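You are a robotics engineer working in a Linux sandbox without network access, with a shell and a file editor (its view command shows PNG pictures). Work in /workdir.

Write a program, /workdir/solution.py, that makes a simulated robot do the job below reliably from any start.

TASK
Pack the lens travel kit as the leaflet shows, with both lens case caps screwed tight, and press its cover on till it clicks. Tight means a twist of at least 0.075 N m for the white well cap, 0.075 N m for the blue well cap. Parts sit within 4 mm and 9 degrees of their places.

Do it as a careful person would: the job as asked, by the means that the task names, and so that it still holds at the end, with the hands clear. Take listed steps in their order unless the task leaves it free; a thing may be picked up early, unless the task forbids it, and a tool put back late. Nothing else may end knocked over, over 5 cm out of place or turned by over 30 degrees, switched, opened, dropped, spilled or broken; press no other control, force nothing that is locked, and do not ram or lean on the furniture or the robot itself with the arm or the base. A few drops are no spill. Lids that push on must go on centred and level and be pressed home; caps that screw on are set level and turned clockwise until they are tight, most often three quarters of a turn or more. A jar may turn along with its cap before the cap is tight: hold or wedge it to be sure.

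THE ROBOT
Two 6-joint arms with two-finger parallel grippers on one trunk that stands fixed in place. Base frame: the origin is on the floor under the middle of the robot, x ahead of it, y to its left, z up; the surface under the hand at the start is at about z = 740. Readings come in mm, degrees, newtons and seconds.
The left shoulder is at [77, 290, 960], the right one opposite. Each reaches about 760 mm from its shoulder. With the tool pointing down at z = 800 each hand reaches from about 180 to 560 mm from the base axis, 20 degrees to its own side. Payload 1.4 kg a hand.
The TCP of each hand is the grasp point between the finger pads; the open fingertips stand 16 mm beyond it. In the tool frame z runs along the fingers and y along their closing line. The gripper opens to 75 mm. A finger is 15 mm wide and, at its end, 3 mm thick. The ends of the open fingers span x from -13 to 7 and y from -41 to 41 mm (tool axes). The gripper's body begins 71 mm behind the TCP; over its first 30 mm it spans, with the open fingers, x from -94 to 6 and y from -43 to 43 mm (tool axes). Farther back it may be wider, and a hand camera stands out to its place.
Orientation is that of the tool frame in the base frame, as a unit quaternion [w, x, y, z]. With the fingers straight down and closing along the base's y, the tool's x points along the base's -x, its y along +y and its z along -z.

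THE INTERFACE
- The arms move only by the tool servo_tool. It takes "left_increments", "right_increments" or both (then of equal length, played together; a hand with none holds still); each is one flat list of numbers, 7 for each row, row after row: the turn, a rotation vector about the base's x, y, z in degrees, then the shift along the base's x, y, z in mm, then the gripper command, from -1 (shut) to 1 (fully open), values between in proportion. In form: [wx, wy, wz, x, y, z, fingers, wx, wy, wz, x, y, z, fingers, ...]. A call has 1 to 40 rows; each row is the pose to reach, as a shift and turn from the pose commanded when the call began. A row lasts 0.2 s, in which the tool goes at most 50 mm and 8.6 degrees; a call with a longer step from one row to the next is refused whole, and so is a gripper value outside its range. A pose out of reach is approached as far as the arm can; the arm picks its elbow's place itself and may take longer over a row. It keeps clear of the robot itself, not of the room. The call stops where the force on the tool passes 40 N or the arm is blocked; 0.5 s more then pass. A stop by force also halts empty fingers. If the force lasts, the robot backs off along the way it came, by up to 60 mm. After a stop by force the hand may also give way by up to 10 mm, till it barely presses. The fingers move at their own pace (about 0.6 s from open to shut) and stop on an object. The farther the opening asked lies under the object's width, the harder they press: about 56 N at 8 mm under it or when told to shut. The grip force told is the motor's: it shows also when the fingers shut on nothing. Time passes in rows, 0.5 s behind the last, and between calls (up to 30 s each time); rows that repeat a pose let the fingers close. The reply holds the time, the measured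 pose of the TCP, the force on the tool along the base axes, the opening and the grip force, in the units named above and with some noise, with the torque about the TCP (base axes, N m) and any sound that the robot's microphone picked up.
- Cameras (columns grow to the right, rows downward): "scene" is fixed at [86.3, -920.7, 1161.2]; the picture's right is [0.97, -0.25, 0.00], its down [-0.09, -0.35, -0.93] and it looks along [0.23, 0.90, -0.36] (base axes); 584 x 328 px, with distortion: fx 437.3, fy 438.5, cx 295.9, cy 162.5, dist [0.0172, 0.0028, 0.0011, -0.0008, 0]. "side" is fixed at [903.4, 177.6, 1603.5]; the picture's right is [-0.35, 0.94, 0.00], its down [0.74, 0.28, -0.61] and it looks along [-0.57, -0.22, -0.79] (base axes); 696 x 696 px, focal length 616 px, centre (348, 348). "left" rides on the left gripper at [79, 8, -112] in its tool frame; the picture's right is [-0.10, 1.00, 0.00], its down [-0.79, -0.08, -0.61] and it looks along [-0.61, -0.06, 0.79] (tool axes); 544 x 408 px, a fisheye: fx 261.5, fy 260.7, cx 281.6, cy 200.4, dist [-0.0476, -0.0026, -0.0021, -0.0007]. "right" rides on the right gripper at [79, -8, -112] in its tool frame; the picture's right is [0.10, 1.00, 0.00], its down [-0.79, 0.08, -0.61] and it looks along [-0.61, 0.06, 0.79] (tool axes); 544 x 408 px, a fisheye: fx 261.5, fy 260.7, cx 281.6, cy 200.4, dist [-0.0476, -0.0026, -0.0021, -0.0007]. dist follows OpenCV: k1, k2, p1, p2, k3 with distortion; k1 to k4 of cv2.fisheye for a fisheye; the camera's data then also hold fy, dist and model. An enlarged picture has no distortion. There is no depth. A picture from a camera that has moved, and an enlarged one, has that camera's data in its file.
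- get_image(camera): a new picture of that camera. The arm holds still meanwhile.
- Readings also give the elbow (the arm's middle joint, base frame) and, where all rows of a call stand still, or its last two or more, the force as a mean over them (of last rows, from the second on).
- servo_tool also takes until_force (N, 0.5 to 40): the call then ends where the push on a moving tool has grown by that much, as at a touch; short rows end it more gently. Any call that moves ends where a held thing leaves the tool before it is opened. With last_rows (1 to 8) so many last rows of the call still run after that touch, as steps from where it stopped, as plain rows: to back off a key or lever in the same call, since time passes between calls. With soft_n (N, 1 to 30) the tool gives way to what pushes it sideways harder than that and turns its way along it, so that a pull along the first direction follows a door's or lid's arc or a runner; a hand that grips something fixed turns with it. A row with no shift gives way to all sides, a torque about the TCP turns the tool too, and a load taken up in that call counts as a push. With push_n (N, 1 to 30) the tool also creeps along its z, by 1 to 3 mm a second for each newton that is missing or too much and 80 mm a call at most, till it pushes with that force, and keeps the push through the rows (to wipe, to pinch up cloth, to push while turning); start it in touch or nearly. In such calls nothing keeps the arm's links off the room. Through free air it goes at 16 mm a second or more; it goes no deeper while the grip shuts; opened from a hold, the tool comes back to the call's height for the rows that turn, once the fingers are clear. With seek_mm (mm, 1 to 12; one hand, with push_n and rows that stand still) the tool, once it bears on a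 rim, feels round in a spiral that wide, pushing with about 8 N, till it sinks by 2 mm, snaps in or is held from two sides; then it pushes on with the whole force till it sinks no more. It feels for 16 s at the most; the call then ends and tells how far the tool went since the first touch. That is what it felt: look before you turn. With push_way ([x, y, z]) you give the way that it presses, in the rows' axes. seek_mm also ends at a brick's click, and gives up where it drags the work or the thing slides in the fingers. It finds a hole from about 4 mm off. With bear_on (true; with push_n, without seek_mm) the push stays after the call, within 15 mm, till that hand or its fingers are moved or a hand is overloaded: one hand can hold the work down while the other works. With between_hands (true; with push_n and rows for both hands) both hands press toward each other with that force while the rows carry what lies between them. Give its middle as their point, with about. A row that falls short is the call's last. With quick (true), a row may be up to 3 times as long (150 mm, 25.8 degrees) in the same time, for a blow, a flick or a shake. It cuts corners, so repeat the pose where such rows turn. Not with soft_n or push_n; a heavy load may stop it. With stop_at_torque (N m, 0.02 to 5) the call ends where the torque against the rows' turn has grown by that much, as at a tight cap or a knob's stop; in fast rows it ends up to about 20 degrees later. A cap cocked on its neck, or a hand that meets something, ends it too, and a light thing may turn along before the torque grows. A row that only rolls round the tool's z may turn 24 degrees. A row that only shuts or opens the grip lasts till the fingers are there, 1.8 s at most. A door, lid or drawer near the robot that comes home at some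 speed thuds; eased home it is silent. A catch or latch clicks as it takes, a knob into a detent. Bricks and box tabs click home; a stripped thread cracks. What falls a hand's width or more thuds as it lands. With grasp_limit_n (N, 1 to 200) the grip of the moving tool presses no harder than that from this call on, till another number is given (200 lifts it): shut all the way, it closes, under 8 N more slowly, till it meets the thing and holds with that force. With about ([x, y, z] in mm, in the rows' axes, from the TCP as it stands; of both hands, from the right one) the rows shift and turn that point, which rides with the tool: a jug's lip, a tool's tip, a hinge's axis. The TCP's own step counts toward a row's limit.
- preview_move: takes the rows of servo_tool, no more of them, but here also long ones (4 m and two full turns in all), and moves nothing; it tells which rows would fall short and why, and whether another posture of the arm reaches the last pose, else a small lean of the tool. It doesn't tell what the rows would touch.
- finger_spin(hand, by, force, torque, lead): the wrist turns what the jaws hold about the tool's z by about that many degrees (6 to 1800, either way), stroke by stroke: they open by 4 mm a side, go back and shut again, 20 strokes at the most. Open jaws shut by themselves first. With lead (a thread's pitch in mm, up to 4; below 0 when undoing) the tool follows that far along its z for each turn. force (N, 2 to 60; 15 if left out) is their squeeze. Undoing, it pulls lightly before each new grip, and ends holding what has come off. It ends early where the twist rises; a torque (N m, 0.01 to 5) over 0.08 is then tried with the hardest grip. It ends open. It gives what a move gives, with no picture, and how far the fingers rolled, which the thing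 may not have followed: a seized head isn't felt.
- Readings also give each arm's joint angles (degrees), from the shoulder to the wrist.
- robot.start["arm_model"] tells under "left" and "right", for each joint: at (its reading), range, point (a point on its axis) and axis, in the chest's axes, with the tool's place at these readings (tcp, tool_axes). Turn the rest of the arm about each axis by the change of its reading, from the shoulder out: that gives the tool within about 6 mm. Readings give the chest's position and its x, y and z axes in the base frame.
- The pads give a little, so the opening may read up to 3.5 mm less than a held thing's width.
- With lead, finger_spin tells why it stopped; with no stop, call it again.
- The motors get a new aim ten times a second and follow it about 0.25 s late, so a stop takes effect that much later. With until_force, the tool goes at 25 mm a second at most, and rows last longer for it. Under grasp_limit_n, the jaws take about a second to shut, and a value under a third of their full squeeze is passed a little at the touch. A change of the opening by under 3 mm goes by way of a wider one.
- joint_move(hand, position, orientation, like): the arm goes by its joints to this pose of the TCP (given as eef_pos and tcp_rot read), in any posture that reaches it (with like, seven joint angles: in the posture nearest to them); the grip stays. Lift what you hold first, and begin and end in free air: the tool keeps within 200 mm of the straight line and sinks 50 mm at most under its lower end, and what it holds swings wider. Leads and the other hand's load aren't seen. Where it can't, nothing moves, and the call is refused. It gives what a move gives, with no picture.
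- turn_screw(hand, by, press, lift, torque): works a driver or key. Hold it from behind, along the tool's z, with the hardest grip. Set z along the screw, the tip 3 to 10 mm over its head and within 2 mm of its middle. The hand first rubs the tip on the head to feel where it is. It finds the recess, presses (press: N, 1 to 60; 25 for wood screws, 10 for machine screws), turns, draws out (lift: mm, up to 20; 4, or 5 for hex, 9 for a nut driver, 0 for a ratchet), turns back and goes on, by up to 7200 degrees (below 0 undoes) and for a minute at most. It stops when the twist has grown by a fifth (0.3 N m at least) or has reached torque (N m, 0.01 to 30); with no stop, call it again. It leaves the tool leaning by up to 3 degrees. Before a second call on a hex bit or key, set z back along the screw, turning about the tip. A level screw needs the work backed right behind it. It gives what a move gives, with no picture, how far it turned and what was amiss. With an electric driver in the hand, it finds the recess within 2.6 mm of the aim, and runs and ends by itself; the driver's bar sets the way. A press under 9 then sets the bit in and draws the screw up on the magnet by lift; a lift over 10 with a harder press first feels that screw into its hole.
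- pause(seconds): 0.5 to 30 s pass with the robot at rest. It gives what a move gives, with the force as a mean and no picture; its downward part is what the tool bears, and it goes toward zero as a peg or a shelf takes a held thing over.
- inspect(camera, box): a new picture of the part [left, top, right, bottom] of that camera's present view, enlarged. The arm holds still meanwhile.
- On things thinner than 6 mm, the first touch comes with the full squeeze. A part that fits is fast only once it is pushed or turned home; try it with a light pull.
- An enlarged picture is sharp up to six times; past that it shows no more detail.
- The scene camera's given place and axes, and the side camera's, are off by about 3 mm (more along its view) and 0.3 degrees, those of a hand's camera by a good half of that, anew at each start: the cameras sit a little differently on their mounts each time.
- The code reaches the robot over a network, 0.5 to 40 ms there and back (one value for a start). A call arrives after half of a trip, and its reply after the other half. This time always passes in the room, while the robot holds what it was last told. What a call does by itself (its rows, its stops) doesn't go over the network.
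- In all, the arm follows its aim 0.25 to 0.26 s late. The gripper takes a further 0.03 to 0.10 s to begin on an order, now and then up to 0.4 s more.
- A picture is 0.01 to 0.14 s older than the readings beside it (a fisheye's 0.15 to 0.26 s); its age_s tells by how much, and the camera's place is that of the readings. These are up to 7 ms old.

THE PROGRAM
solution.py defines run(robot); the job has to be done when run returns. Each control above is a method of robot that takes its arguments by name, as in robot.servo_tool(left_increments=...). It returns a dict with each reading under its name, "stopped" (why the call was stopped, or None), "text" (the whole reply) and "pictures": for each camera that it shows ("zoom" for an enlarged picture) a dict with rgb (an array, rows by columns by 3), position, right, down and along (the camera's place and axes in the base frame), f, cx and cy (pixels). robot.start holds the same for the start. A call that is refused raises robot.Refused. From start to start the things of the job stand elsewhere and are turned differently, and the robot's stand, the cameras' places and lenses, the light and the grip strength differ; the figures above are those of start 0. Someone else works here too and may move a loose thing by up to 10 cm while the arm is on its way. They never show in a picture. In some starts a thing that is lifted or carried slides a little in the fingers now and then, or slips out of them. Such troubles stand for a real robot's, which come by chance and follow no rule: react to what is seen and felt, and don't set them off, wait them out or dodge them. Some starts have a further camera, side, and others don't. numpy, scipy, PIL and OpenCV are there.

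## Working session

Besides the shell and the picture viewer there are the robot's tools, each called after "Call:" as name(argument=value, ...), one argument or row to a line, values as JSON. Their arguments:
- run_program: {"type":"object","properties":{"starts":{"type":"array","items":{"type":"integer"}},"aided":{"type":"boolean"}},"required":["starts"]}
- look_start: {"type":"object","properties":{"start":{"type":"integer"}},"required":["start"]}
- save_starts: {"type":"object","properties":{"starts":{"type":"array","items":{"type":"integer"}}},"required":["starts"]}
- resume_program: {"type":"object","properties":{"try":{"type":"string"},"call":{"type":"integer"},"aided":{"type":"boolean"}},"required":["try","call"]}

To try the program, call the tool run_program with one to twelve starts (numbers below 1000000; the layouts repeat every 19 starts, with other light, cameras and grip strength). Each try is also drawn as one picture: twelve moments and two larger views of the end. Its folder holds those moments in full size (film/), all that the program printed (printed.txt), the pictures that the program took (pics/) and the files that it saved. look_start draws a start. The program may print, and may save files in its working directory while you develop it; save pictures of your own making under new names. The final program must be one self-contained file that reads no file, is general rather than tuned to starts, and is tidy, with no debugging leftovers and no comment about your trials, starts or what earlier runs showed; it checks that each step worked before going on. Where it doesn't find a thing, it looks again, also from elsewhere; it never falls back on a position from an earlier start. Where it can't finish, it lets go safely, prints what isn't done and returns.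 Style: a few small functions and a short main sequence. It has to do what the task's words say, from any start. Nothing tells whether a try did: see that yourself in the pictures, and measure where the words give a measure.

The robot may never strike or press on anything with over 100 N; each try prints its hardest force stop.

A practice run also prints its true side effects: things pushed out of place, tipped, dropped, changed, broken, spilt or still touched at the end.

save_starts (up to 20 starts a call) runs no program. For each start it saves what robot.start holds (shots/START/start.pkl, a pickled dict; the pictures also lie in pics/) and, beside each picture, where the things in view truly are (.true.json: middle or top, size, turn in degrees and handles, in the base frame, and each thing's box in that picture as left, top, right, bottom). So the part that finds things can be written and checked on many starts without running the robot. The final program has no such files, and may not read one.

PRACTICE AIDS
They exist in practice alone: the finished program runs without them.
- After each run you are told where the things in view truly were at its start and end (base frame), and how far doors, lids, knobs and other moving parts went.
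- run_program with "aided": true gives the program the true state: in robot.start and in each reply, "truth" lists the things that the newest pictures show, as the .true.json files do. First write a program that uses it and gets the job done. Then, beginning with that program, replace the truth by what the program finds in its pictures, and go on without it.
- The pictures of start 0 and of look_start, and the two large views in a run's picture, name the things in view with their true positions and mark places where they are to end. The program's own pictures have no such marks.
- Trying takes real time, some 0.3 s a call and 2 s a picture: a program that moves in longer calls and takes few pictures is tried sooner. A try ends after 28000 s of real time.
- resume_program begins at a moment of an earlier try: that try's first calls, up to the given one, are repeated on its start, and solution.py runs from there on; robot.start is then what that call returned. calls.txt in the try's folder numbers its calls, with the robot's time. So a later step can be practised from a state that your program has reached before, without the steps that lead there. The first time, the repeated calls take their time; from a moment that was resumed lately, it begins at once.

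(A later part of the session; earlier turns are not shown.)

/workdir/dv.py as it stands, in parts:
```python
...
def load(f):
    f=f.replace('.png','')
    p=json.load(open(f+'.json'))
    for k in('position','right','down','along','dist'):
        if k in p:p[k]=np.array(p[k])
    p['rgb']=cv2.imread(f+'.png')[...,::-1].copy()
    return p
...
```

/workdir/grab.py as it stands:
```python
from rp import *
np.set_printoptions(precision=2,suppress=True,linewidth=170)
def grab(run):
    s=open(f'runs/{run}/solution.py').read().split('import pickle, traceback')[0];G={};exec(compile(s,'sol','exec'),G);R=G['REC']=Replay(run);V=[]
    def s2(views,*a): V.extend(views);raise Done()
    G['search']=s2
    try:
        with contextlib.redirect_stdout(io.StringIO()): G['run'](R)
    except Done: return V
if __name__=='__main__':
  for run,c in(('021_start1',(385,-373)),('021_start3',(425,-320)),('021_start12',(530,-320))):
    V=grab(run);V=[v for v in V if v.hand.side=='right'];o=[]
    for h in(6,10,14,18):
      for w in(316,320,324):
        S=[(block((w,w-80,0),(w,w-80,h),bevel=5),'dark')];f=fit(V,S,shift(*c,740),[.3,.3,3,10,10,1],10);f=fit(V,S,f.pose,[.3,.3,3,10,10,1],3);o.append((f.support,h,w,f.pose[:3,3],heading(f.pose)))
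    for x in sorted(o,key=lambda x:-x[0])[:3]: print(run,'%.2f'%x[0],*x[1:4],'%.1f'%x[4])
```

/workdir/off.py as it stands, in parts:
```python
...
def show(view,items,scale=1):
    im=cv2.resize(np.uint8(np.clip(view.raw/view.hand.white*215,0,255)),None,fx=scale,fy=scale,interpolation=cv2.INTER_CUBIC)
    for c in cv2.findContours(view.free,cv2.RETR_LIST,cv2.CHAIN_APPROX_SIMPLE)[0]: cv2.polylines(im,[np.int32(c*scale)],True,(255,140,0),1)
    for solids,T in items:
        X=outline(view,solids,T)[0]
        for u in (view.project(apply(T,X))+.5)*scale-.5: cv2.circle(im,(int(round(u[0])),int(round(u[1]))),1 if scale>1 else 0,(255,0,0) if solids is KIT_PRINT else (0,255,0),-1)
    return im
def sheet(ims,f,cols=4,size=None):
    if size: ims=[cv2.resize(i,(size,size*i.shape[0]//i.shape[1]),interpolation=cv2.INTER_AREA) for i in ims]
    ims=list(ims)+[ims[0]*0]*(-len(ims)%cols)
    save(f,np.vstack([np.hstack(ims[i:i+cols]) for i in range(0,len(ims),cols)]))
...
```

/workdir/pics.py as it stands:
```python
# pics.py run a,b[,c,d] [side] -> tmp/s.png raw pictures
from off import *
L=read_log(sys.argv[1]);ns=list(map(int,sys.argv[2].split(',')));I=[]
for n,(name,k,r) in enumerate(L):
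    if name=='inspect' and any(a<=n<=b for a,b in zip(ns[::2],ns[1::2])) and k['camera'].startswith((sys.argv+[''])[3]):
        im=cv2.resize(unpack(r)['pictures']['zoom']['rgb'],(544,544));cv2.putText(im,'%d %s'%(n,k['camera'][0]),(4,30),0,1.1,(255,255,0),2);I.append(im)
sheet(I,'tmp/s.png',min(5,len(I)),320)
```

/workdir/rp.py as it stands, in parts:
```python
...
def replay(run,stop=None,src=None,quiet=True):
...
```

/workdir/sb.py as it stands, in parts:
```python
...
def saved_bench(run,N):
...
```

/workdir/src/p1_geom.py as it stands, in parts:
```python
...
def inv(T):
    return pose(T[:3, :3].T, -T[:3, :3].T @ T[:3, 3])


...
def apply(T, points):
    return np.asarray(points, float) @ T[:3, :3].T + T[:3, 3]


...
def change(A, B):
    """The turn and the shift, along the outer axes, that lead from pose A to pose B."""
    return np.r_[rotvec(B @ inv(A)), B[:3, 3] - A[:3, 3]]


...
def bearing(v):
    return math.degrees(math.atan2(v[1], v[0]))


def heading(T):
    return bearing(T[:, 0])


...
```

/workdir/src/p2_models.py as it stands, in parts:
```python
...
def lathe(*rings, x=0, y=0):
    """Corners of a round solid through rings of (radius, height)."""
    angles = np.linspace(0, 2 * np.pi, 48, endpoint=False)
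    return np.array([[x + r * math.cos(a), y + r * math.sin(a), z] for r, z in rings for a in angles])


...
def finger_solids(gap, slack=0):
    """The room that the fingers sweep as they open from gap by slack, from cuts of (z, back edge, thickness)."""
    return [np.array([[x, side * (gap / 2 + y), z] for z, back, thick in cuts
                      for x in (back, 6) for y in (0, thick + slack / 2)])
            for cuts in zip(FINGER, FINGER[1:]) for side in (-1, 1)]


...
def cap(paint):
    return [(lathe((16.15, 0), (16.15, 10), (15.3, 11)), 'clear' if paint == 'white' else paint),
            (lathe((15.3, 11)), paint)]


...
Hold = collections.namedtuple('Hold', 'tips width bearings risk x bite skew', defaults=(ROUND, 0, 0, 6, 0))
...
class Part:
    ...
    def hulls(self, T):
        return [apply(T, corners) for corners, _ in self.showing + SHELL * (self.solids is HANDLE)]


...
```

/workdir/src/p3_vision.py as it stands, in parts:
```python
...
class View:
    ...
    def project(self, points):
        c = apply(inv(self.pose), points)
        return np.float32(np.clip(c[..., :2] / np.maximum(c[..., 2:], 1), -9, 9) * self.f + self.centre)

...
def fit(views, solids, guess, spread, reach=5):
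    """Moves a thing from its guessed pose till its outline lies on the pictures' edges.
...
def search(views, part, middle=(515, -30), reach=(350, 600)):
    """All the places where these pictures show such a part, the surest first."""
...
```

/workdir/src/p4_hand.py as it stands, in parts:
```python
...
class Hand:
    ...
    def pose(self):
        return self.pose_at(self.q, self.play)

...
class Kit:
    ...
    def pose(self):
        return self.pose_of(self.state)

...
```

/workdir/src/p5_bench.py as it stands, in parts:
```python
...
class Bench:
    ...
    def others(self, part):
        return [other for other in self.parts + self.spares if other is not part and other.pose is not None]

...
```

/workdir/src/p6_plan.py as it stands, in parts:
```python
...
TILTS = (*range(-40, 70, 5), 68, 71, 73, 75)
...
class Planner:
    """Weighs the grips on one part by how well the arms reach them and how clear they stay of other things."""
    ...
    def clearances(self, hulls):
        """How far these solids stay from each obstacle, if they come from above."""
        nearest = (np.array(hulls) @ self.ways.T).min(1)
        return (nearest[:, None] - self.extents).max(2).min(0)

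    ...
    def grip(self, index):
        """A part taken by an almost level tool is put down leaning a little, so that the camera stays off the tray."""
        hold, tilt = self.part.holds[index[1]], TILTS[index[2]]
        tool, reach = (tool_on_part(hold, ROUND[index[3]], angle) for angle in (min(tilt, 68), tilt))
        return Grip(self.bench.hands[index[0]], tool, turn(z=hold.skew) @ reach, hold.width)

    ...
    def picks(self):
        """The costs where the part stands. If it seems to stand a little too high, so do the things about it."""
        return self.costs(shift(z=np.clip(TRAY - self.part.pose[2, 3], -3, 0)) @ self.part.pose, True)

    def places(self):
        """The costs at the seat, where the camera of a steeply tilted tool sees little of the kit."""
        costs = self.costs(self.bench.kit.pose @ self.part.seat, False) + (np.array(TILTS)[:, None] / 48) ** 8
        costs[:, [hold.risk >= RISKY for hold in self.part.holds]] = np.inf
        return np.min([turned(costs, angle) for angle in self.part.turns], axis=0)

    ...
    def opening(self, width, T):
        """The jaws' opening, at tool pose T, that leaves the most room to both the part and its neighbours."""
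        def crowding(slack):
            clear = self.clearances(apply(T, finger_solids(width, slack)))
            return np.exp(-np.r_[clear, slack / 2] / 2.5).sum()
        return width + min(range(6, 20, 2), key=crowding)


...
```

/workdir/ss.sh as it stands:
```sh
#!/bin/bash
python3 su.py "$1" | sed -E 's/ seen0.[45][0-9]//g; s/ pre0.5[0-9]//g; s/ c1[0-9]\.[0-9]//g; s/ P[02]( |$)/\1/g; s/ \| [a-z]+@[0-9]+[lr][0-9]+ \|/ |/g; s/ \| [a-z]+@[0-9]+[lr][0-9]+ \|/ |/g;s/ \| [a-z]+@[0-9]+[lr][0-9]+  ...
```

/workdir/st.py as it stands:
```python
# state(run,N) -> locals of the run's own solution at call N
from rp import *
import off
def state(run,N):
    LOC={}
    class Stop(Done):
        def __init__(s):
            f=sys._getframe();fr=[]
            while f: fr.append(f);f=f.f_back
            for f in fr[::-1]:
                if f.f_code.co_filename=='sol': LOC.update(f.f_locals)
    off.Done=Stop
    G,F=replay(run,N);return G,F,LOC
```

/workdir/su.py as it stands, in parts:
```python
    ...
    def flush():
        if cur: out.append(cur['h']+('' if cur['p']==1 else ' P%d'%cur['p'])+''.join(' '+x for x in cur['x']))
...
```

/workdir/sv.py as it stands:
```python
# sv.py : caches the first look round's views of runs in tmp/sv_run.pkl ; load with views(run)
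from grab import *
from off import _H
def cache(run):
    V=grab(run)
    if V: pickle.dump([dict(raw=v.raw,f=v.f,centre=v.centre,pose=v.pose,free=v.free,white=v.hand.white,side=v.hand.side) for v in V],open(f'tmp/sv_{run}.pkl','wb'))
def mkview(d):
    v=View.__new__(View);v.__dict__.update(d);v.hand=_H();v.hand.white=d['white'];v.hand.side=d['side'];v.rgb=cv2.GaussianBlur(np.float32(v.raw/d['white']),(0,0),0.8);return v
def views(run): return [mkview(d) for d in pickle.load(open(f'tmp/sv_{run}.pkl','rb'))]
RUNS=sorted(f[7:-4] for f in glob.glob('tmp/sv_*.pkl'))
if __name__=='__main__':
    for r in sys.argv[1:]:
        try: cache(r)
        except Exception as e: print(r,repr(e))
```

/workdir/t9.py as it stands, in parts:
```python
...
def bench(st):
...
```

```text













































































































































































































































































































































































































































































































































































































































































































































































































































































































































































































































































































































































































































































































































































































































































































































































































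calls 892 real 2517 cpu 242

start 204: the program ran to its end; ended at 1214 s after 803 calls; force stops 0; side effects: none; picture: runs/037_start204/film.png
truly, at the start (base frame, mm): travel kit base middle [317.0, 102.0, 752.0], turned -68.0 degrees; blue lens blister middle [299.0, 479.0, 769.0], turned -86.0 degrees; purple lens blister middle [301.0, 435.0, 769.0], turned -86.0 degrees; purple lens blister middle [304.0, 391.0, 769.0], turned -86.0 degrees; blue lens blister middle [310.0, 303.0, 769.0], turned -86.0 degrees; purple lens blister middle [247.0, 475.0, 769.0], turned -86.0 degrees; blue lens blister middle [249.0, 432.0, 769.0], turned -86.0 degrees; blue lens blister middle [255.0, 344.0, 769.0], turned -86.0 degrees; purple lens blister middle [258.0, 300.0, 769.0], turned -86.0 degrees; sealed solution bottle middle [518.0, -359.0, 775.0], turned 18.0 degrees; sealed saline bottle middle [473.0, 35.0, 775.0], turned -32.0 degrees; sealed cleaner bottle middle [313.0, -220.0, 779.0], turned 113.0 degrees; sealed drops bottle middle [480.0, -70.0, 774.0], turned -13.0 degrees; tweezers tube middle [415.0, -183.0, 779.0], turned -90.0 degrees; lens wand middle [415.0, -248.0, 774.0], turned -90.0 degrees; pocket mirror middle [415.0, -103.0, 778.0], turned -90.0 degrees
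truly, at the end (base frame, mm): travel kit base middle [315.0, 99.0, 752.0], turned -67.0 degrees; blue lens blister middle [289.0, 173.0, 770.0], turned -67.0 degrees; purple lens blister middle [288.0, 121.0, 770.0], turned -67.0 degrees; purple lens blister middle [269.0, 113.0, 770.0], turned -67.0 degrees; blue lens blister middle [270.0, 165.0, 770.0], turned -67.0 degrees; purple lens blister middle [307.0, 128.0, 770.0], turned -68.0 degrees; blue lens blister middle [251.0, 157.0, 770.0], turned -67.0 degrees; blue lens blister middle [233.0, 149.0, 770.0], turned -67.0 degrees; purple lens blister middle [252.0, 105.0, 770.0], turned -67.0 degrees; sealed solution bottle middle [329.0, 190.0, 781.0], turned 176.0 degrees; sealed saline bottle middle [346.0, 147.0, 781.0], turned -144.0 degrees; sealed cleaner bottle middle [364.0, 107.0, 781.0], turned 45.0 degrees; sealed drops bottle middle [379.0, 69.0, 776.0], turned 10.0 degrees; tweezers tube middle [396.0, 40.0, 779.0], turned 143.0 degrees; lens wand middle [363.0, 26.0, 774.0], turned -155.0 degrees; pocket mirror middle [346.0, 66.0, 778.0], turned -67.0 degrees






























































































































































































































































































































































































































































































































































































































































































































































































































































































































































































































































































































































































































































































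








































































































































































































































































































































































































































































































































































































































































































































































































































































































































































































































































































































































































































































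calls 803 real 2322 cpu 248

start 205: the program ran to its end; ended at 1355 s after 848 calls; force stops 0; side effects: none; picture: runs/037_start205/film.png
truly, at the start (base frame, mm): travel kit base middle [377.0, -69.0, 752.0], turned -90.0 degrees; blue lens blister middle [303.0, 295.0, 769.0], turned -91.0 degrees; purple lens blister middle [303.0, 251.0, 769.0], turned -91.0 degrees; purple lens blister middle [302.0, 207.0, 769.0], turned -91.0 degrees; blue lens blister middle [300.0, 119.0, 769.0], turned -91.0 degrees; purple lens blister middle [251.0, 296.0, 769.0], turned -91.0 degrees; blue lens blister middle [251.0, 252.0, 769.0], turned -91.0 degrees; blue lens blister middle [249.0, 164.0, 769.0], turned -91.0 degrees; purple lens blister middle [248.0, 120.0, 769.0], turned -91.0 degrees; sealed solution bottle middle [446.0, -560.0, 775.0], turned 126.0 degrees; sealed saline bottle middle [490.0, -155.0, 775.0], turned -105.0 degrees; sealed cleaner bottle middle [277.0, -565.0, 775.0], turned -166.0 degrees; sealed drops bottle middle [654.0, -344.0, 770.0], turned -50.0 degrees; tweezers tube middle [398.0, -361.0, 779.0], turned -86.0 degrees; lens wand middle [402.0, -426.0, 774.0], turned -86.0 degrees; pocket mirror middle [393.0, -281.0, 778.0], turned -86.0 degrees
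truly, at the end (base frame, mm): travel kit base middle [374.0, -68.0, 752.0], turned -89.0 degrees; blue lens blister middle [336.0, 10.0, 770.0], turned -89.0 degrees; purple lens blister middle [337.0, -38.0, 770.0], turned -89.0 degrees; purple lens blister middle [357.0, -38.0, 770.0], turned -89.0 degrees; blue lens blister middle [356.0, 10.0, 770.0], turned -89.0 degrees; purple lens blister middle [317.0, -39.0, 770.0], turned -88.0 degrees; blue lens blister middle [316.0, 9.0, 770.0], turned -89.0 degrees; blue lens blister middle [376.0, 11.0, 770.0], turned -89.0 degrees; purple lens blister middle [377.0, -37.0, 770.0], turned -89.0 degrees; sealed solution bottle middle [420.0, 11.0, 781.0], turned 7.0 degrees; sealed saline bottle middle [421.0, -34.0, 781.0], turned -89.0 degrees; sealed cleaner bottle middle [421.0, -79.0, 781.0], turned -120.0 degrees; sealed drops bottle middle [423.0, -119.0, 776.0], turned -50.0 degrees; tweezers tube middle [427.0, -153.0, 779.0], turned 170.0 degrees; lens wand middle [392.0, -153.0, 774.0], turned -72.0 degrees; pocket mirror middle [390.0, -109.0, 778.0], turned -89.0 degrees




























































































































































































































































































































































































































































































































































































































































































































































































































































































































































































































































































































































































































































































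










































































































































































































































































































































































































































































































































































































































































































































































































































































































































































































































































































































































































































































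calls 848 real 2725 cpu 447

start 206: the program ran to its end; ended at 1194 s after 794 calls; force stops 0; side effects: none; picture: runs/037_start206/film.png
truly, at the start (base frame, mm): travel kit base middle [313.0, 69.0, 752.0], turned -70.0 degrees; blue lens blister middle [306.0, 440.0, 769.0], turned -89.0 degrees; purple lens blister middle [307.0, 396.0, 769.0], turned -89.0 degrees; purple lens blister middle [308.0, 352.0, 769.0], turned -89.0 degrees; blue lens blister middle [310.0, 264.0, 769.0], turned -89.0 degrees; purple lens blister middle [254.0, 439.0, 769.0], turned -89.0 degrees; blue lens blister middle [255.0, 395.0, 769.0], turned -89.0 degrees; blue lens blister middle [257.0, 307.0, 769.0], turned -89.0 degrees; purple lens blister middle [258.0, 263.0, 769.0], turned -89.0 degrees; sealed solution bottle middle [492.0, -17.0, 775.0], turned -10.0 degrees; sealed saline bottle middle [500.0, -172.0, 779.0], turned 98.0 degrees; sealed cleaner bottle middle [456.0, -296.0, 779.0], turned 83.0 degrees; sealed drops bottle middle [437.0, -397.0, 770.0], turned 148.0 degrees; tweezers tube middle [415.0, -233.0, 779.0], turned -90.0 degrees; lens wand middle [415.0, -298.0, 774.0], turned -90.0 degrees; pocket mirror middle [415.0, -153.0, 778.0], turned -90.0 degrees
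truly, at the end (base frame, mm): travel kit base middle [310.0, 67.0, 752.0], turned -70.0 degrees; blue lens blister middle [269.0, 135.0, 770.0], turned -70.0 degrees; purple lens blister middle [285.0, 90.0, 770.0], turned -70.0 degrees; purple lens blister middle [266.0, 83.0, 770.0], turned -70.0 degrees; blue lens blister middle [250.0, 128.0, 770.0], turned -70.0 degrees; purple lens blister middle [247.0, 76.0, 770.0], turned -70.0 degrees; blue lens blister middle [287.0, 142.0, 770.0], turned -70.0 degrees; blue lens blister middle [231.0, 120.0, 770.0], turned -70.0 degrees; purple lens blister middle [304.0, 96.0, 770.0], turned -70.0 degrees; sealed solution bottle middle [328.0, 157.0, 781.0], turned 85.0 degrees; sealed saline bottle middle [345.0, 115.0, 781.0], turned 118.0 degrees; sealed cleaner bottle middle [360.0, 71.0, 781.0], turned 118.0 degrees; sealed drops bottle middle [373.0, 34.0, 776.0], turned -162.0 degrees; tweezers tube middle [389.0, 3.0, 779.0], turned 140.0 degrees; lens wand middle [355.0, -8.0, 774.0], turned 95.0 degrees; pocket mirror middle [340.0, 34.0, 778.0], turned -69.0 degrees





































































































































































































































































































































































































































































































































































































































































































































































































































































































































































































































































































































































































































































































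

































































































































































































































































































































































































































































































































































































































































































































































































































































































































































































































































































































































































































































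calls 794 real 2361 cpu 245

start 207: the program ran to its end; ended at 1373 s after 890 calls; force stops 0; side effects: none; picture: runs/037_start207/film.png
truly, at the start (base frame, mm): travel kit base middle [550.0, 24.0, 752.0], turned -99.0 degrees; blue lens blister middle [444.0, 369.0, 769.0], turned -88.0 degrees; purple lens blister middle [445.0, 325.0, 769.0], turned -88.0 degrees; purple lens blister middle [447.0, 281.0, 769.0], turned -88.0 degrees; blue lens blister middle [449.0, 193.0, 769.0], turned -88.0 degrees; purple lens blister middle [392.0, 368.0, 769.0], turned -88.0 degrees; blue lens blister middle [393.0, 324.0, 769.0], turned -88.0 degrees; blue lens blister middle [396.0, 236.0, 769.0], turned -88.0 degrees; purple lens blister middle [397.0, 192.0, 769.0], turned -88.0 degrees; sealed solution bottle middle [416.0, -354.0, 779.0], turned 167.0 degrees; sealed saline bottle middle [821.0, -242.0, 775.0], turned 106.0 degrees; sealed cleaner bottle middle [509.0, -242.0, 779.0], turned 118.0 degrees; sealed drops bottle middle [425.0, -228.0, 774.0], turned -21.0 degrees; tweezers tube middle [562.0, -269.0, 779.0], turned -90.0 degrees; lens wand middle [562.0, -334.0, 774.0], turned -90.0 degrees; pocket mirror middle [561.0, -189.0, 778.0], turned -90.0 degrees
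truly, at the end (base frame, mm): travel kit base middle [536.0, 28.0, 752.0], turned -97.0 degrees; blue lens blister middle [530.0, 107.0, 770.0], turned -97.0 degrees; purple lens blister middle [484.0, 66.0, 770.0], turned -98.0 degrees; purple lens blister middle [504.0, 63.0, 770.0], turned -97.0 degrees; blue lens blister middle [550.0, 105.0, 770.0], turned -97.0 degrees; purple lens blister middle [524.0, 60.0, 770.0], turned -97.0 degrees; blue lens blister middle [490.0, 113.0, 770.0], turned -98.0 degrees; blue lens blister middle [511.0, 111.0, 770.0], turned -97.0 degrees; purple lens blister middle [543.0, 58.0, 770.0], turned -98.0 degrees; sealed solution bottle middle [594.0, 100.0, 781.0], turned 144.0 degrees; sealed saline bottle middle [588.0, 55.0, 781.0], turned 114.0 degrees; sealed cleaner bottle middle [582.0, 11.0, 781.0], turned -173.0 degrees; sealed drops bottle middle [577.0, -29.0, 776.0], turned 47.0 degrees; tweezers tube middle [577.0, -63.0, 779.0], turned -51.0 degrees; lens wand middle [541.0, -59.0, 774.0], turned -68.0 degrees; pocket mirror middle [547.0, -15.0, 778.0], turned -97.0 degrees
































































































































































































































































































































































































































































































































































































































































































































































































































































































































































































































































































































































































































































































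






































































































































































































































































































































































































































































































































































































































































































































































































































































































































































































































































































































































































































































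calls 890 real 2495 cpu 240

start 208: the program ran to its end; ended at 1337 s after 847 calls; force stops 0; side effects: none; picture: runs/037_start208/film.png
truly, at the start (base frame, mm): travel kit base middle [444.0, -22.0, 752.0], turned 82.0 degrees; blue lens blister middle [344.0, 353.0, 769.0], turned -90.0 degrees; purple lens blister middle [344.0, 309.0, 769.0], turned -90.0 degrees; purple lens blister middle [344.0, 265.0, 769.0], turned -90.0 degrees; blue lens blister middle [345.0, 177.0, 769.0], turned -90.0 degrees; purple lens blister middle [292.0, 353.0, 769.0], turned -90.0 degrees; blue lens blister middle [292.0, 309.0, 769.0], turned -90.0 degrees; blue lens blister middle [292.0, 221.0, 769.0], turned -90.0 degrees; purple lens blister middle [293.0, 177.0, 769.0], turned -90.0 degrees; sealed solution bottle middle [298.0, -376.0, 779.0], turned -168.0 degrees; sealed saline bottle middle [647.0, -322.0, 775.0], turned -53.0 degrees; sealed cleaner bottle middle [516.0, -363.0, 779.0], turned -76.0 degrees; sealed drops bottle middle [540.0, -499.0, 770.0], turned -69.0 degrees; tweezers tube middle [465.0, -333.0, 779.0], turned -90.0 degrees; lens wand middle [465.0, -398.0, 774.0], turned -90.0 degrees; pocket mirror middle [465.0, -253.0, 778.0], turned -90.0 degrees
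truly, at the end (base frame, mm): travel kit base middle [428.0, -13.0, 752.0], turned 77.0 degrees; blue lens blister middle [426.0, -93.0, 770.0], turned 77.0 degrees; purple lens blister middle [437.0, -46.0, 770.0], turned 77.0 degrees; purple lens blister middle [418.0, -41.0, 770.0], turned 77.0 degrees; blue lens blister middle [465.0, -102.0, 770.0], turned 77.0 degrees; purple lens blister middle [457.0, -51.0, 770.0], turned 78.0 degrees; blue lens blister middle [446.0, -98.0, 770.0], turned 77.0 degrees; blue lens blister middle [407.0, -88.0, 770.0], turned 77.0 degrees; purple lens blister middle [476.0, -56.0, 770.0], turned 77.0 degrees; sealed solution bottle middle [363.0, -78.0, 781.0], turned 178.0 degrees; sealed saline bottle middle [375.0, -34.0, 781.0], turned 24.0 degrees; sealed cleaner bottle middle [384.0, 10.0, 781.0], turned 106.0 degrees; sealed drops bottle middle [393.0, 48.0, 776.0], turned 38.0 degrees; tweezers tube middle [398.0, 82.0, 779.0], turned -89.0 degrees; lens wand middle [433.0, 75.0, 774.0], turned -58.0 degrees; pocket mirror middle [423.0, 32.0, 778.0], turned 77.0 degrees









































































































































































































































































































































































































































































































































































































































































































































































































































































































































































































































































































































































































































































































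





























































































































































































































































































































































































































































































































































































































































































































































































































































































































































































































































































































































































































































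calls 847 real 2498 cpu 240

start 209: the program ran to its end; ended at 1185 s after 803 calls; force stops 0; side effects: none; picture: runs/037_start209/film.png
truly, at the start (base frame, mm): travel kit base middle [443.0, -10.0, 752.0], turned 178.0 degrees; blue lens blister middle [361.0, 384.0, 769.0], turned -93.0 degrees; purple lens blister middle [359.0, 340.0, 769.0], turned -93.0 degrees; purple lens blister middle [357.0, 296.0, 769.0], turned -93.0 degrees; blue lens blister middle [353.0, 208.0, 769.0], turned -93.0 degrees; purple lens blister middle [309.0, 386.0, 769.0], turned -93.0 degrees; blue lens blister middle [307.0, 342.0, 769.0], turned -93.0 degrees; blue lens blister middle [303.0, 255.0, 769.0], turned -93.0 degrees; purple lens blister middle [301.0, 211.0, 769.0], turned -93.0 degrees; sealed solution bottle middle [553.0, -191.0, 779.0], turned 4.0 degrees; sealed saline bottle middle [286.0, -194.0, 779.0], turned -115.0 degrees; sealed cleaner bottle middle [465.0, -451.0, 775.0], turned 105.0 degrees; sealed drops bottle middle [536.0, -300.0, 774.0], turned -173.0 degrees; tweezers tube middle [465.0, -283.0, 779.0], turned -90.0 degrees; lens wand middle [465.0, -348.0, 774.0], turned -90.0 degrees; pocket mirror middle [465.0, -203.0, 778.0], turned -90.0 degrees
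truly, at the end (base frame, mm): travel kit base middle [443.0, -6.0, 752.0], turned 178.0 degrees; blue lens blister middle [522.0, 7.0, 770.0], turned 178.0 degrees; purple lens blister middle [474.0, 9.0, 770.0], turned 178.0 degrees; purple lens blister middle [473.0, -11.0, 770.0], turned 178.0 degrees; blue lens blister middle [523.0, 47.0, 770.0], turned 178.0 degrees; purple lens blister middle [474.0, 29.0, 770.0], turned 178.0 degrees; blue lens blister middle [522.0, -13.0, 770.0], turned 178.0 degrees; blue lens blister middle [523.0, 27.0, 770.0], turned 178.0 degrees; purple lens blister middle [475.0, 49.0, 770.0], turned 178.0 degrees; sealed solution bottle middle [520.0, -57.0, 781.0], turned 18.0 degrees; sealed saline bottle middle [475.0, -56.0, 781.0], turned 138.0 degrees; sealed cleaner bottle middle [430.0, -55.0, 781.0], turned 149.0 degrees; sealed drops bottle middle [390.0, -53.0, 776.0], turned -175.0 degrees; tweezers tube middle [356.0, -56.0, 779.0], turned -62.0 degrees; lens wand middle [357.0, -20.0, 774.0], turned -16.0 degrees; pocket mirror middle [401.0, -21.0, 778.0], turned 178.0 degrees


































































































































































































































































































































































































































































































































































































































































































































































































































































































































































































































































































































































































































































































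




































































































































































































































































































































































































































































































































































































































































































































































































































































































































































































































































































































































































































































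calls 803 real 2242 cpu 203

start 210: the program ran to its end; ended at 1281 s after 848 calls; force stops 0; side effects: none; picture: runs/037_start210/film.png
truly, at the start (base frame, mm): travel kit base middle [412.0, -75.0, 752.0], turned -99.0 degrees; blue lens blister middle [295.0, 288.0, 769.0], turned -86.0 degrees; purple lens blister middle [298.0, 245.0, 769.0], turned -86.0 degrees; purple lens blister middle [302.0, 201.0, 769.0], turned -86.0 degrees; blue lens blister middle [308.0, 113.0, 769.0], turned -86.0 degrees; purple lens blister middle [243.0, 285.0, 769.0], turned -86.0 degrees; blue lens blister middle [246.0, 241.0, 769.0], turned -86.0 degrees; blue lens blister middle [253.0, 153.0, 769.0], turned -86.0 degrees; purple lens blister middle [256.0, 109.0, 769.0], turned -86.0 degrees; sealed solution bottle middle [659.0, -378.0, 775.0], turned 111.0 degrees; sealed saline bottle middle [281.0, -201.0, 775.0], turned -108.0 degrees; sealed cleaner bottle middle [444.0, -224.0, 775.0], turned -88.0 degrees; sealed drops bottle middle [502.0, -461.0, 774.0], turned -81.0 degrees; tweezers tube middle [415.0, -383.0, 779.0], turned -90.0 degrees; lens wand middle [415.0, -448.0, 774.0], turned -90.0 degrees; pocket mirror middle [415.0, -303.0, 778.0], turned -90.0 degrees
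truly, at the end (base frame, mm): travel kit base middle [408.0, -73.0, 752.0], turned -98.0 degrees; blue lens blister middle [424.0, 4.0, 770.0], turned -99.0 degrees; purple lens blister middle [376.0, -37.0, 770.0], turned -98.0 degrees; purple lens blister middle [416.0, -43.0, 770.0], turned -98.0 degrees; blue lens blister middle [404.0, 7.0, 770.0], turned -99.0 degrees; purple lens blister middle [356.0, -35.0, 770.0], turned -98.0 degrees; blue lens blister middle [384.0, 10.0, 770.0], turned -98.0 degrees; blue lens blister middle [364.0, 12.0, 770.0], turned -99.0 degrees; purple lens blister middle [396.0, -40.0, 770.0], turned -99.0 degrees; sealed solution bottle middle [467.0, -2.0, 781.0], turned 177.0 degrees; sealed saline bottle middle [460.0, -47.0, 781.0], turned 168.0 degrees; sealed cleaner bottle middle [453.0, -92.0, 781.0], turned -82.0 degrees; sealed drops bottle middle [447.0, -131.0, 776.0], turned -170.0 degrees; tweezers tube middle [447.0, -166.0, 779.0], turned -75.0 degrees; lens wand middle [411.0, -161.0, 774.0], turned 113.0 degrees; pocket mirror middle [418.0, -116.0, 778.0], turned -98.0 degrees



























































































































































































































































































































































































































































































































































































































































































































































































































































































































































































































































































































































































































































































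











































































































































































































































































































































































































































































































































































































































































































































































































































































































































































































































































































































































































































































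calls 848 real 2483 cpu 276
```

```bash
cd /workdir; ./ss.sh '037*' | cut -c1-600
```

```text
037_start199 ROUND(0.91) | whic@108r10 seen0.36 seen0.38 r6:197 r5:74T r6:-0T | bluc@180r5 r5:197 r5:74T r5:0T | wip@553r65 c79.1 HOP | wip@559r65 c52.1 HOP ROUND(0.91) | cov@838l40 kr! <861 heard: snap']> {DONE}Traceback (most recent call last):
  File "/workdir/su.py", line 10, in <module>
    flush();m=re.match(r'== (\D+) (\d+) (\w)\w+ cost (\S+) width (\d+) tilt (\d+)',l);n=m[1].split()
                                                                                        ~^^^
TypeError: 'NoneType' object is not subscriptable
```

```bash
cd /workdir && cat su.py | head -14; python3 - <<'EOF'
s=open('/workdir/su.py').read()
s=s.replace("flush();m=re.match(","l=re.sub(r'== sweep \\D+ (\\d+) (\\d+).*',r'== swe \\1 right cost \\2 width 12 tilt 0',l);flush();m=re.match(")
open('/workdir/su.py','w').write(s)
EOF
./ss.sh '037*' | cut -c1-700
```

```text
# su.py runs : one line per run part: pecks, low scores, troubles
import sys,glob,re
for d in sorted(x for r in sys.argv[1:] for x in glob.glob(f'/workdir/runs/{r}')):
    L=[l.strip() for l in open(d+'/printed.txt') if l.strip()];out=[];cur=None
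    def flush():
        if cur: out.append(cur['h']+('' if cur['p']==1 else ' P%d'%cur['p'])+''.join(' '+x for x in cur['x']))
    for l in L:
        w=l.split()
        if l.startswith('=='):
            flush();m=re.match(r'== (\D+) (\d+) (\w)\w+ cost (\S+) width (\d+) tilt (\d+)',l);n=m[1].split()
            cur=dict(h='%s@%s%s%s'%(n[0][:3]+(n[1][0] if len(n)>1 else ''),m[2],m[3],m[6])+(' c'+m[4] if float(m[4])>12 else '')+' HOP'*('HOP' in l),p=0,x=[])
            continue
        X=cur['x'] if cur else out
        if w[0]=='peck': cur['p']+=1
037_start199 ROUND(0.91) | whic@108r10 seen0.36 seen0.38 r6:197 r5:74T r6:-0T | bluc@180r5 r5:197 r5:74T r5:0T | wip@553r65 c79.1 HOP | wip@559r65 c52.1 HOP ROUND(0.91) | cov@838l40 kr! <861 heard: snap']> {DONE}
037_start200 ROUND(0.96) | whic@110r20 l20:172 l21:98T l20:0T | bluc@194r25 r15:197 r14:74T r16:0T | swe@558r0 c24 ROUND(0.96) | cleb@781r65 c20.6 | cleb@787r65 c20.6 | cov@849l25 <876 heard: snap']> {DONE}
037_start201 ROUND(0.88) | whic@121r20 l1:197 l1:72T l0:0T | bluc@204r30 l2:197 l1:75T l0:0T | cov@781l0 <806 heard: snap']> {DONE}
037_start202 ROUND(0.87) | whic@115r50 r10:197 r5:73T r5:-0T | bluc@189r5 {The blue cap: the fingers missed it.} ROUND(0.91) | bluc@240r5 r1:196 r1:75T r0:0T | purb@480l30 P6 | purb@546l35 P11 | cov@922l30 <947 heard: snap']> {DONE}
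037_start203 ROUND(0.92) | lenc@78r25 HOP | lenc@84r25 HOP ROUND(0.83) | whic@171l25 l25:147 l26:72 l26:52T l26:1T | bluc@260l10 l5:197 l4:74T l16:0T | mir@593r25 {NOTE slid 0.99 [ 0.  0.  2. -3.  2.  4.]} | cov@851l68 c36.9 | cov@859l68 c37.6 seen0.00 <882 heard: snap']> {DONE}
037_start204 ROUND(0.78) | whic@111r5 l1:182 l1:89T l0:1T | bluc@184r30 c22.7 | bluc@192r30 c24.2 r5:194 r4:76T r5:0T | cov@768l0 <793 heard: snap']> {DONE}
037_start205 ROUND(0.93) | whic@108r0 seen0.39 r1:197 r1:74T r0:1T | bluc@178r5 r1:182 r1:89T r1:0T | blub@347l5 c21.8 | purb@467l5 c24.2 | wip@541r20 c20.0 HOP ROUND(0.87) | cov@813l10 <836 heard: snap']> {DONE}
037_start206 ROUND(0.89) | whic@109r10 r6:187 r5:84T r5:-0T | bluc@179l0 l1:192 l2:77T l0:0T | cov@759l0 <784 heard: snap']> {DONE}
037_start207 ROUND(0.78) | lenc@78r5 P4 | whic@125r20 r25:144 r25:128T r26:1T | bluc@201r20 r10:192 r10:80T r10:1T | swe@560r0 c25 ROUND(0.84) | salb@755r60 kr! kr! kr! kl! | cov@855l30 <878 heard: snap']> {DONE}
037_start208 ROUND(0.83) | whic@107r20 seen0.29 r25:148 r25:124T r20:-0T | bluc@179r35 pre0.00 {The blue cap: the blue cap is not where it was.} ROUND(0.77) | bluc@233r45 l16:192 l15:79T l16:0T | cov@808l15 <835 heard: snap']> {DONE}
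037_start209 ROUND(0.84) | whic@109r5 P4 r11:197 r10:72T r10:0T | bluc@198r20 r1:197 r1:74T r0:1T | cov@768l20 <793 heard: snap']> {DONE}
037_start210 ROUND(0.80) | whic@110r10 c23.0 | whic@116r10 c23.3 {The white cap: the fingers missed it.} ROUND(0.86) | whic@166r25 c25.6 | whic@174r25 c25.6 {The white cap: the fingers missed it.} {GIVEUP skip} | bluc@185r15 r10:179 r10:92T r10:0T | mir@508r0 seen0.18 | wip@547r0 pre0.00 {The wipes: the wipes is not where it was.} ROUND(0.73) | twet@623r0 pre0.44 pre0.48 | cov@809l25 <836 heard: snap']> {DONE}
```

```bash
cd /workdir; sed -n '/== white cap/,/== blue cap/p' runs/037_start210/printed.txt | grep -v -E "^$|rest|find [^w]|find w[ia]" | cut -c1-130; python3 pics.py 037_start210 110,124 r; echo; sed -n '/== blue cap/,/find cover/p' runs/037_start202/printed.txt | grep -v -E "^$|rest" | head -12| cut -c1-130
```

```text
== white cap 110 right cost 23.0 width 32 tilt 10 z 24 [ 245.   -276.31  745.94] 
     pre 0.77 1.00 [-0.    0.05 -0.   -2.14 -0.65  0.01] z 746.0
     pre 0.61 1.00 [ 0.01  0.05 -0.    0.2   0.26  0.14] z 746.1
== white cap 116 right cost 23.3 width 32 tilt 10 z 24 [ 243.05 -276.69  746.1 ] 
     pre 0.78 1.00 [ 0.    0.06 -0.   -0.17  0.08  0.09] z 746.2
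     pre 0.64 1.00 [ 0.01  0.08 -0.    0.15 -0.22 -0.17] z 746.0
     settle [-0.12  0.23  1.13] e 133
     gap 33.8 53.1
The white cap: the fingers missed it.
TROUBLE 125
  find white cap 0.84 [ 243. -278.  745.] 0.33 [ 423. -378.  746.]
== white cap 166 right cost 25.6 width 32 tilt 25 z 24 [ 243.37 -277.79  745.31] 
     pre 0.64 1.00 [-0.02 -0.01 -0.   -0.68 -0.24  0.58] z 745.9
     pre 0.50 1.00 [-0.04 -0.02 -0.    0.47  0.02  1.01] z 746.9
== white cap 174 right cost 25.6 width 32 tilt 25 z 24 [ 243.16 -278.01  746.9 ] 
     pre 0.55 1.00 [-0.02 -0.01 -0.   -0.2  -0.39  0.51] z 747.4
     pre 0.51 1.00 [-0.05 -0.03 -0.    0.31  0.47  0.52] z 747.9
     settle [ 0.26  0.97 -0.25] e 139
     gap 0.0 28.2
The white cap: the fingers missed it.
TROUBLE 183
GIVEUP skip
== blue cap 185 right cost 5.7 width 32 tilt 15 z 20 [ 506.48 -557.98  741.69] 

== blue cap 189 right cost 5.5 width 32 tilt 5 z 19 [373.52  11.32 741.09] 
     pre 0.88 0.92 [-0.03 -0.    0.   -0.13  0.4  -0.22] z 740.9
     pre 0.96 0.92 [-0.03  0.05 -0.   -0.02 -0.22 -0.4 ] z 740.5
     settle [-0.42 -1.85 -2.69] e 79
     settle [ 0.05 -1.28 -0.41] e 80
     gap 0.0 42.4
The blue cap: the fingers missed it.
TROUBLE 199
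  find cover 0.78 [592. 268. 741.] 0.78 [592. 269. 741.] 0.28 [436.  85. 741.]
== blue cap 240 right cost 6.2 width 32 tilt 5 z 19 [349.09  78.85 740.1 ] 
     pre 0.88 0.92 [ 0.01 -0.01  0.    1.79  0.07  0.09] z 740.2
     pre 0.96 0.92 [0.04 0.01 0.   0.02 0.02 0.3 ] z 740.5
```

View /workdir/tmp/s.png

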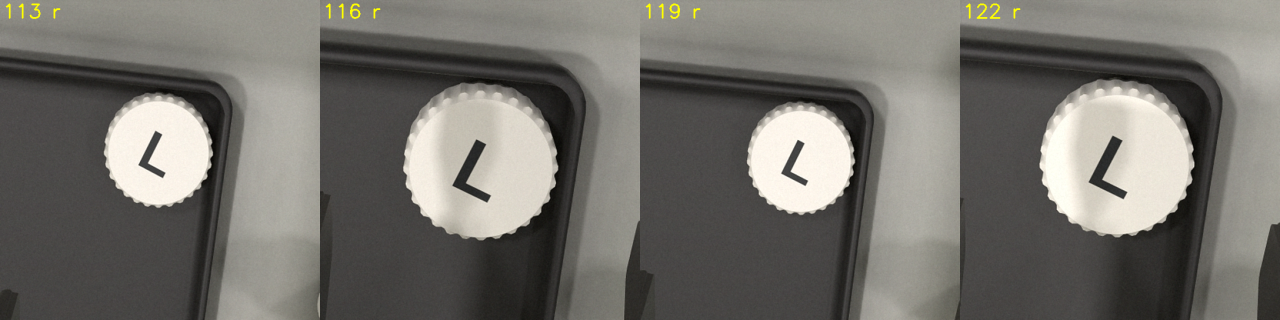

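```bash
cd /workdir && cat > q.py <<'EOF'
from sb import *
import t9
def rep(b,p,n=4):
    P=Planner(b,p);c=P.picks();pl=P.places()
    names=['beam','col','col']+[o.name for o in b.others(p) for h in o.hulls(o.pose)]+['w']*4+['rack','floor','leaf','kit','table']
    for i in np.argsort((c+pl).ravel())[:n]:
        ix=np.unravel_index(i,c.shape);g=P.grip(ix);T=p.pose@g.reach
        cl=P.clearances(apply(T,finger_solids(g.width,11)+g.hand.body));j=np.argsort(cl)[:3]
        print('  ',c[ix].round(),g.hand.side[0],p.holds[ix[1]].tips,p.holds[ix[1]].bite,'t',TILTS[ix[2]],'az %.0f'%((bearing(T[:,1])-heading(b.tray))%180),'open',P.opening(32,T),' '.join('%s %.1f'%(names[k],cl[k]) for k in j))
B=[('210',saved_bench('037_start210',114)[0])]+[(st,t9.bench(st)) for st in sorted(t9.LAY)]
for st,b in B:
    b.parts[0].pose=None
    for p in b.parts[1:3]:
        if p.pose is None: continue
        x,y,z=(inv(b.tray)@p.pose)[:3,3];d=np.array([157.5-abs(x),117.5-abs(y)])
        if d.min()>-28 and abs(d).min()<28:
            p.pose[2,3]=744 if d.min()>0 else 740
            print(st,p.name,p.pose[:2,3].round(),d.round());rep(b,p,1);p.holds=[Hold(2.5,32),Hold(2.5,32,risk=3,bite=0)];rep(b,p,4 if st=='210' else 1)
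EOF
time python3 q.py
```

```text
end: Stop()
210 white cap [ 243. -277.] [17. 17.]
   14.0 r 7 6 t -10 az 90 open 50 w 0.9 w 7.8 floor 8.9
   89.0 r 2.5 0 t -35 az 45 open 38 w -1.5 w -1.4 floor 4.5
   105.0 r 2.5 0 t -40 az 45 open 38 w -1.6 w -1.5 floor 0.5
   153.0 r 2.5 6 t 30 az 0 open 50 w -2.7 floor 4.5 table 8.5
   156.0 r 2.5 6 t -25 az 0 open 50 w -2.7 floor 4.5 w 6.7
0 blue cap [ 415. -407.] [144. -24.]
   2.0 r 2.5 6 t 10 az 168 open 50 table 4.5 w 10.2 floor 12.1
   2.0 r 2.5 6 t 10 az 168 open 50 table 4.5 w 10.2 floor 12.1
4 blue cap [ 589. -326.] [32. 14.]
   9.0 r 2.5 6 t 40 az 13 open 42 w 2.3 floor 4.5 w 5.8
   9.0 r 2.5 6 t 40 az 13 open 42 w 2.3 floor 4.5 w 5.8
5 white cap [ 245. -364.] [ 20. 110.]
   3.0 r 2.5 6 t -15 az 86 open 46 floor 4.5 w 8.5 table 8.5
   3.0 r 2.5 6 t -15 az 86 open 46 floor 4.5 w 8.5 table 8.5
6 white cap [247. -81.] [-11. -25.]
   3.0 r 2.5 6 t -15 az 172 open 50 table 4.4 w 12.2 floor 13.3
   3.0 r 2.5 6 t -15 az 172 open 50 table 4.4 w 12.2 floor 13.3
11 white cap [ 473. -132.] [56. 27.]
   2.0 r 2.5 6 t 20 az 7 open 50 floor 4.5 table 8.5 w 12.0
   2.0 r 2.5 6 t 20 az 7 open 50 floor 4.5 table 8.5 w 12.0
14 blue cap [183. -95.] [-24.  43.]
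   14.0 r 7 6 t -30 az 92 open 50 w 1.9 beam 5.9 table 9.0
   49.0 r 2.5 6 t -25 az 92 open 48 w -1.3 table 4.5 floor 5.8
16 white cap [ 233. -297.] [21. 43.]
   3.0 r 2.5 6 t -15 az 96 open 50 floor 4.5 table 8.5 w 8.9
   3.0 r 2.5 6 t -15 az 96 open 50 floor 4.5 table 8.5 w 8.9
real	2m29.788s
user	2m25.806s
sys	0m0.821s
```

```bash
cd /workdir && cat > q.py <<'EOF'
import glob,re,numpy as np,collections
D=collections.defaultdict(list)
for f in sorted(glob.glob('runs/03[457]_*/printed.txt')):
    for l in open(f):
        if l.startswith('=='): n=re.match(r'== (\D+)',l)[1];z=None
        if l.startswith('     pre'): z=float(l.split()[-1]);s=float(l.split()[1])
        if l.startswith('     gap') and z:
            nom=746 if any(k in n for k in('blis','mirr','tube','wand')) else 744 if z>742.5 else 740
            D[n].append((z-nom,s));z=None
for n,v in D.items(): v=np.array(v);print(n,len(v),v.mean(0).round(2),v[:,0].std().round(2),v[:,0].min().round(1),v[:,0].max().round(1))
EOF
python3 q.py; cat > q.py <<'EOF'
from rp import *
out=[]
for run in sys.argv[2:]:
    import re
    n=int(re.search(r'== white cap (\d+)',open(f'runs/{run}/printed.txt').read())[1])
    G,F=replay(run,n+32)
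    seen=set()
    for k,V,solids,guess,spread,reach,r in F:
        if k>n and len(solids)==2 and solids[1][1]=='white' and (k,len(V)) not in seen and (len(V)==2 or spread[2]>.05):
            seen.add((k,len(V)));out.append((run,k,[dict(raw=v.raw,f=v.f,centre=v.centre,pose=v.pose,free=v.free,white=v.hand.white,side=v.hand.side) for v in V],guess,spread,r.pose))
pickle.dump(out,open(f'tmp/wc{sys.argv[1]}.pkl','wb'))
EOF
export OMP_NUM_THREADS=1; time (python3 q.py 0 037_start{210,199,205,208} & python3 q.py 1 037_start{209,200,201,204}; wait)
```

```text
lens case  38 [0.27 0.8 ] 0.98 -1.4 2.4
white cap  37 [1.17 0.72] 1.13 -0.9 3.9
blue cap  37 [0.39 0.96] 0.69 -1.3 1.8
blue blister  144 [-0.51  0.9 ] 0.86 -2.5 2.5
purple blister  144 [-0.4   0.92] 0.99 -2.7 2.9
mirror  35 [-0.6   0.94] 1.25 -3.9 1.7
wipes  36 [0.17 0.94] 0.74 -1.2 2.1
tweezers tube  35 [-0.52  0.88] 1.39 -3.3 2.8
wand  35 [0.31 0.92] 1.04 -1.9 2.8
solution bottle  35 [0.95 0.96] 0.81 -0.8 2.4
saline bottle  37 [0.66 0.88] 1.02 -2.2 2.3
cleaner bottle  35 [0.98 0.98] 0.81 -1.4 2.5
drops bottle  35 [1.5  0.97] 0.94 -1.3 2.9
cover  36 [0.76 0.99] 1.14 -1.0 2.5
sweep cleaner bottle  1 [0.1 1. ] 0.0 0.1 0.1
sweep saline bottle  1 [1.   0.99] 0.0 1.0 1.0
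end: Done()
end: Done()
end: Done()
end: Done()
end: Done()
end: Done()
end: Done()
end: Done()
real	4m14.481s
user	7m30.654s
sys	0m3.835s
```

```bash
cd /workdir && cat > q.py <<'EOF'
from sv import *
W=[(r,k,[mkview(d) for d in V],g,s,T) for i in(0,1) for r,k,V,g,s,T in pickle.load(open(f'tmp/wc{i}.pkl','rb'))]
A=[w for w in W if w[4][2]<.05];B=[w for w in W if w[4][2]>.05 and len(w[2])==2]
M={'cur':cap('white'),
 'one15.8':[(lathe((15.9,0),(15.9,10.3),(15.6,11)),'clear')],
 'one16':[(lathe((16,0),(16,10),(15.3,11)),'clear')],
 'onew':[(lathe((16,0),(16,10),(15.3,11)),'white')],
 'two15.9':[(lathe((15.9,0),(15.9,10.3),(15.6,11)),'clear'),(lathe((15.9,10.3),(15.6,11)),'white')],
 'two16.15':[(lathe((16.15,0),(16.15,10),(15.3,11)),'clear'),(lathe((16.15,10),(15.3,11)),'white')],
 'two16.3':[(lathe((16.3,0),(16.3,10),(15.3,11)),'clear'),(lathe((16.3,10),(15.3,11)),'white')],
 'two16.2h':[(lathe((16.2,0),(16.2,10.7)),'clear'),(lathe((16.2,10.7)),'white')],
 }
for n,S in M.items():
    a=[];b=[]
    for r,k,V,g,s,T in A:
        nom=744 if T[2,3]>743 else 740;f=fit(V,S,T,[.3,.3,.01,8,8,6],4);a.append((f.support,f.pose[2,3]-nom))
    for r,k,V,g,s,T in B:
        f=fit(V,S,T,s,3);b.append((f.support,*change(g,f.pose)))
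    print(n,len(a),np.mean(a,0).round(2),np.std(a,0).round(2),len(b),np.mean(b,0).round(2)[[0,6]])
ims=[]
for r,k,V,g,s,T in A[:2]+B[:3]:
    v=V[0];u=v.project([apply(T,[0,0,6])])[0].astype(int);im=cv2.copyMakeBorder(show(v,[(cap('white'),T)],1),160,160,160,160,0)[u[1]:u[1]+320,u[0]:u[0]+320];ims.append(im)
sheet(ims,'tmp/s.png',5)
EOF
python3 q.py
```

```text
cur 10 [0.8  1.08] [0.09 1.01] 8 [ 0.53 -0.7 ]
one15.8 10 [0.88 1.52] [0.06 1.51] 8 [ 0.79 -0.73]
one16 10 [0.88 1.59] [0.06 1.22] 8 [ 0.79 -0.63]
onew 10 [0.88 1.59] [0.06 1.22] 8 [ 0.5  -0.45]
two15.9 10 [0.77 1.53] [0.09 1.55] 8 [ 0.63 -0.69]
two16.15 10 [0.78 0.54] [0.07 0.98] 8 [ 0.64 -0.6 ]
two16.3 10 [ 0.79 -0.47] [0.03 0.91] 8 [ 0.63 -0.58]
two16.2h 10 [ 0.78 -0.77] [0.07 1.01] 8 [ 0.63 -0.86]
```

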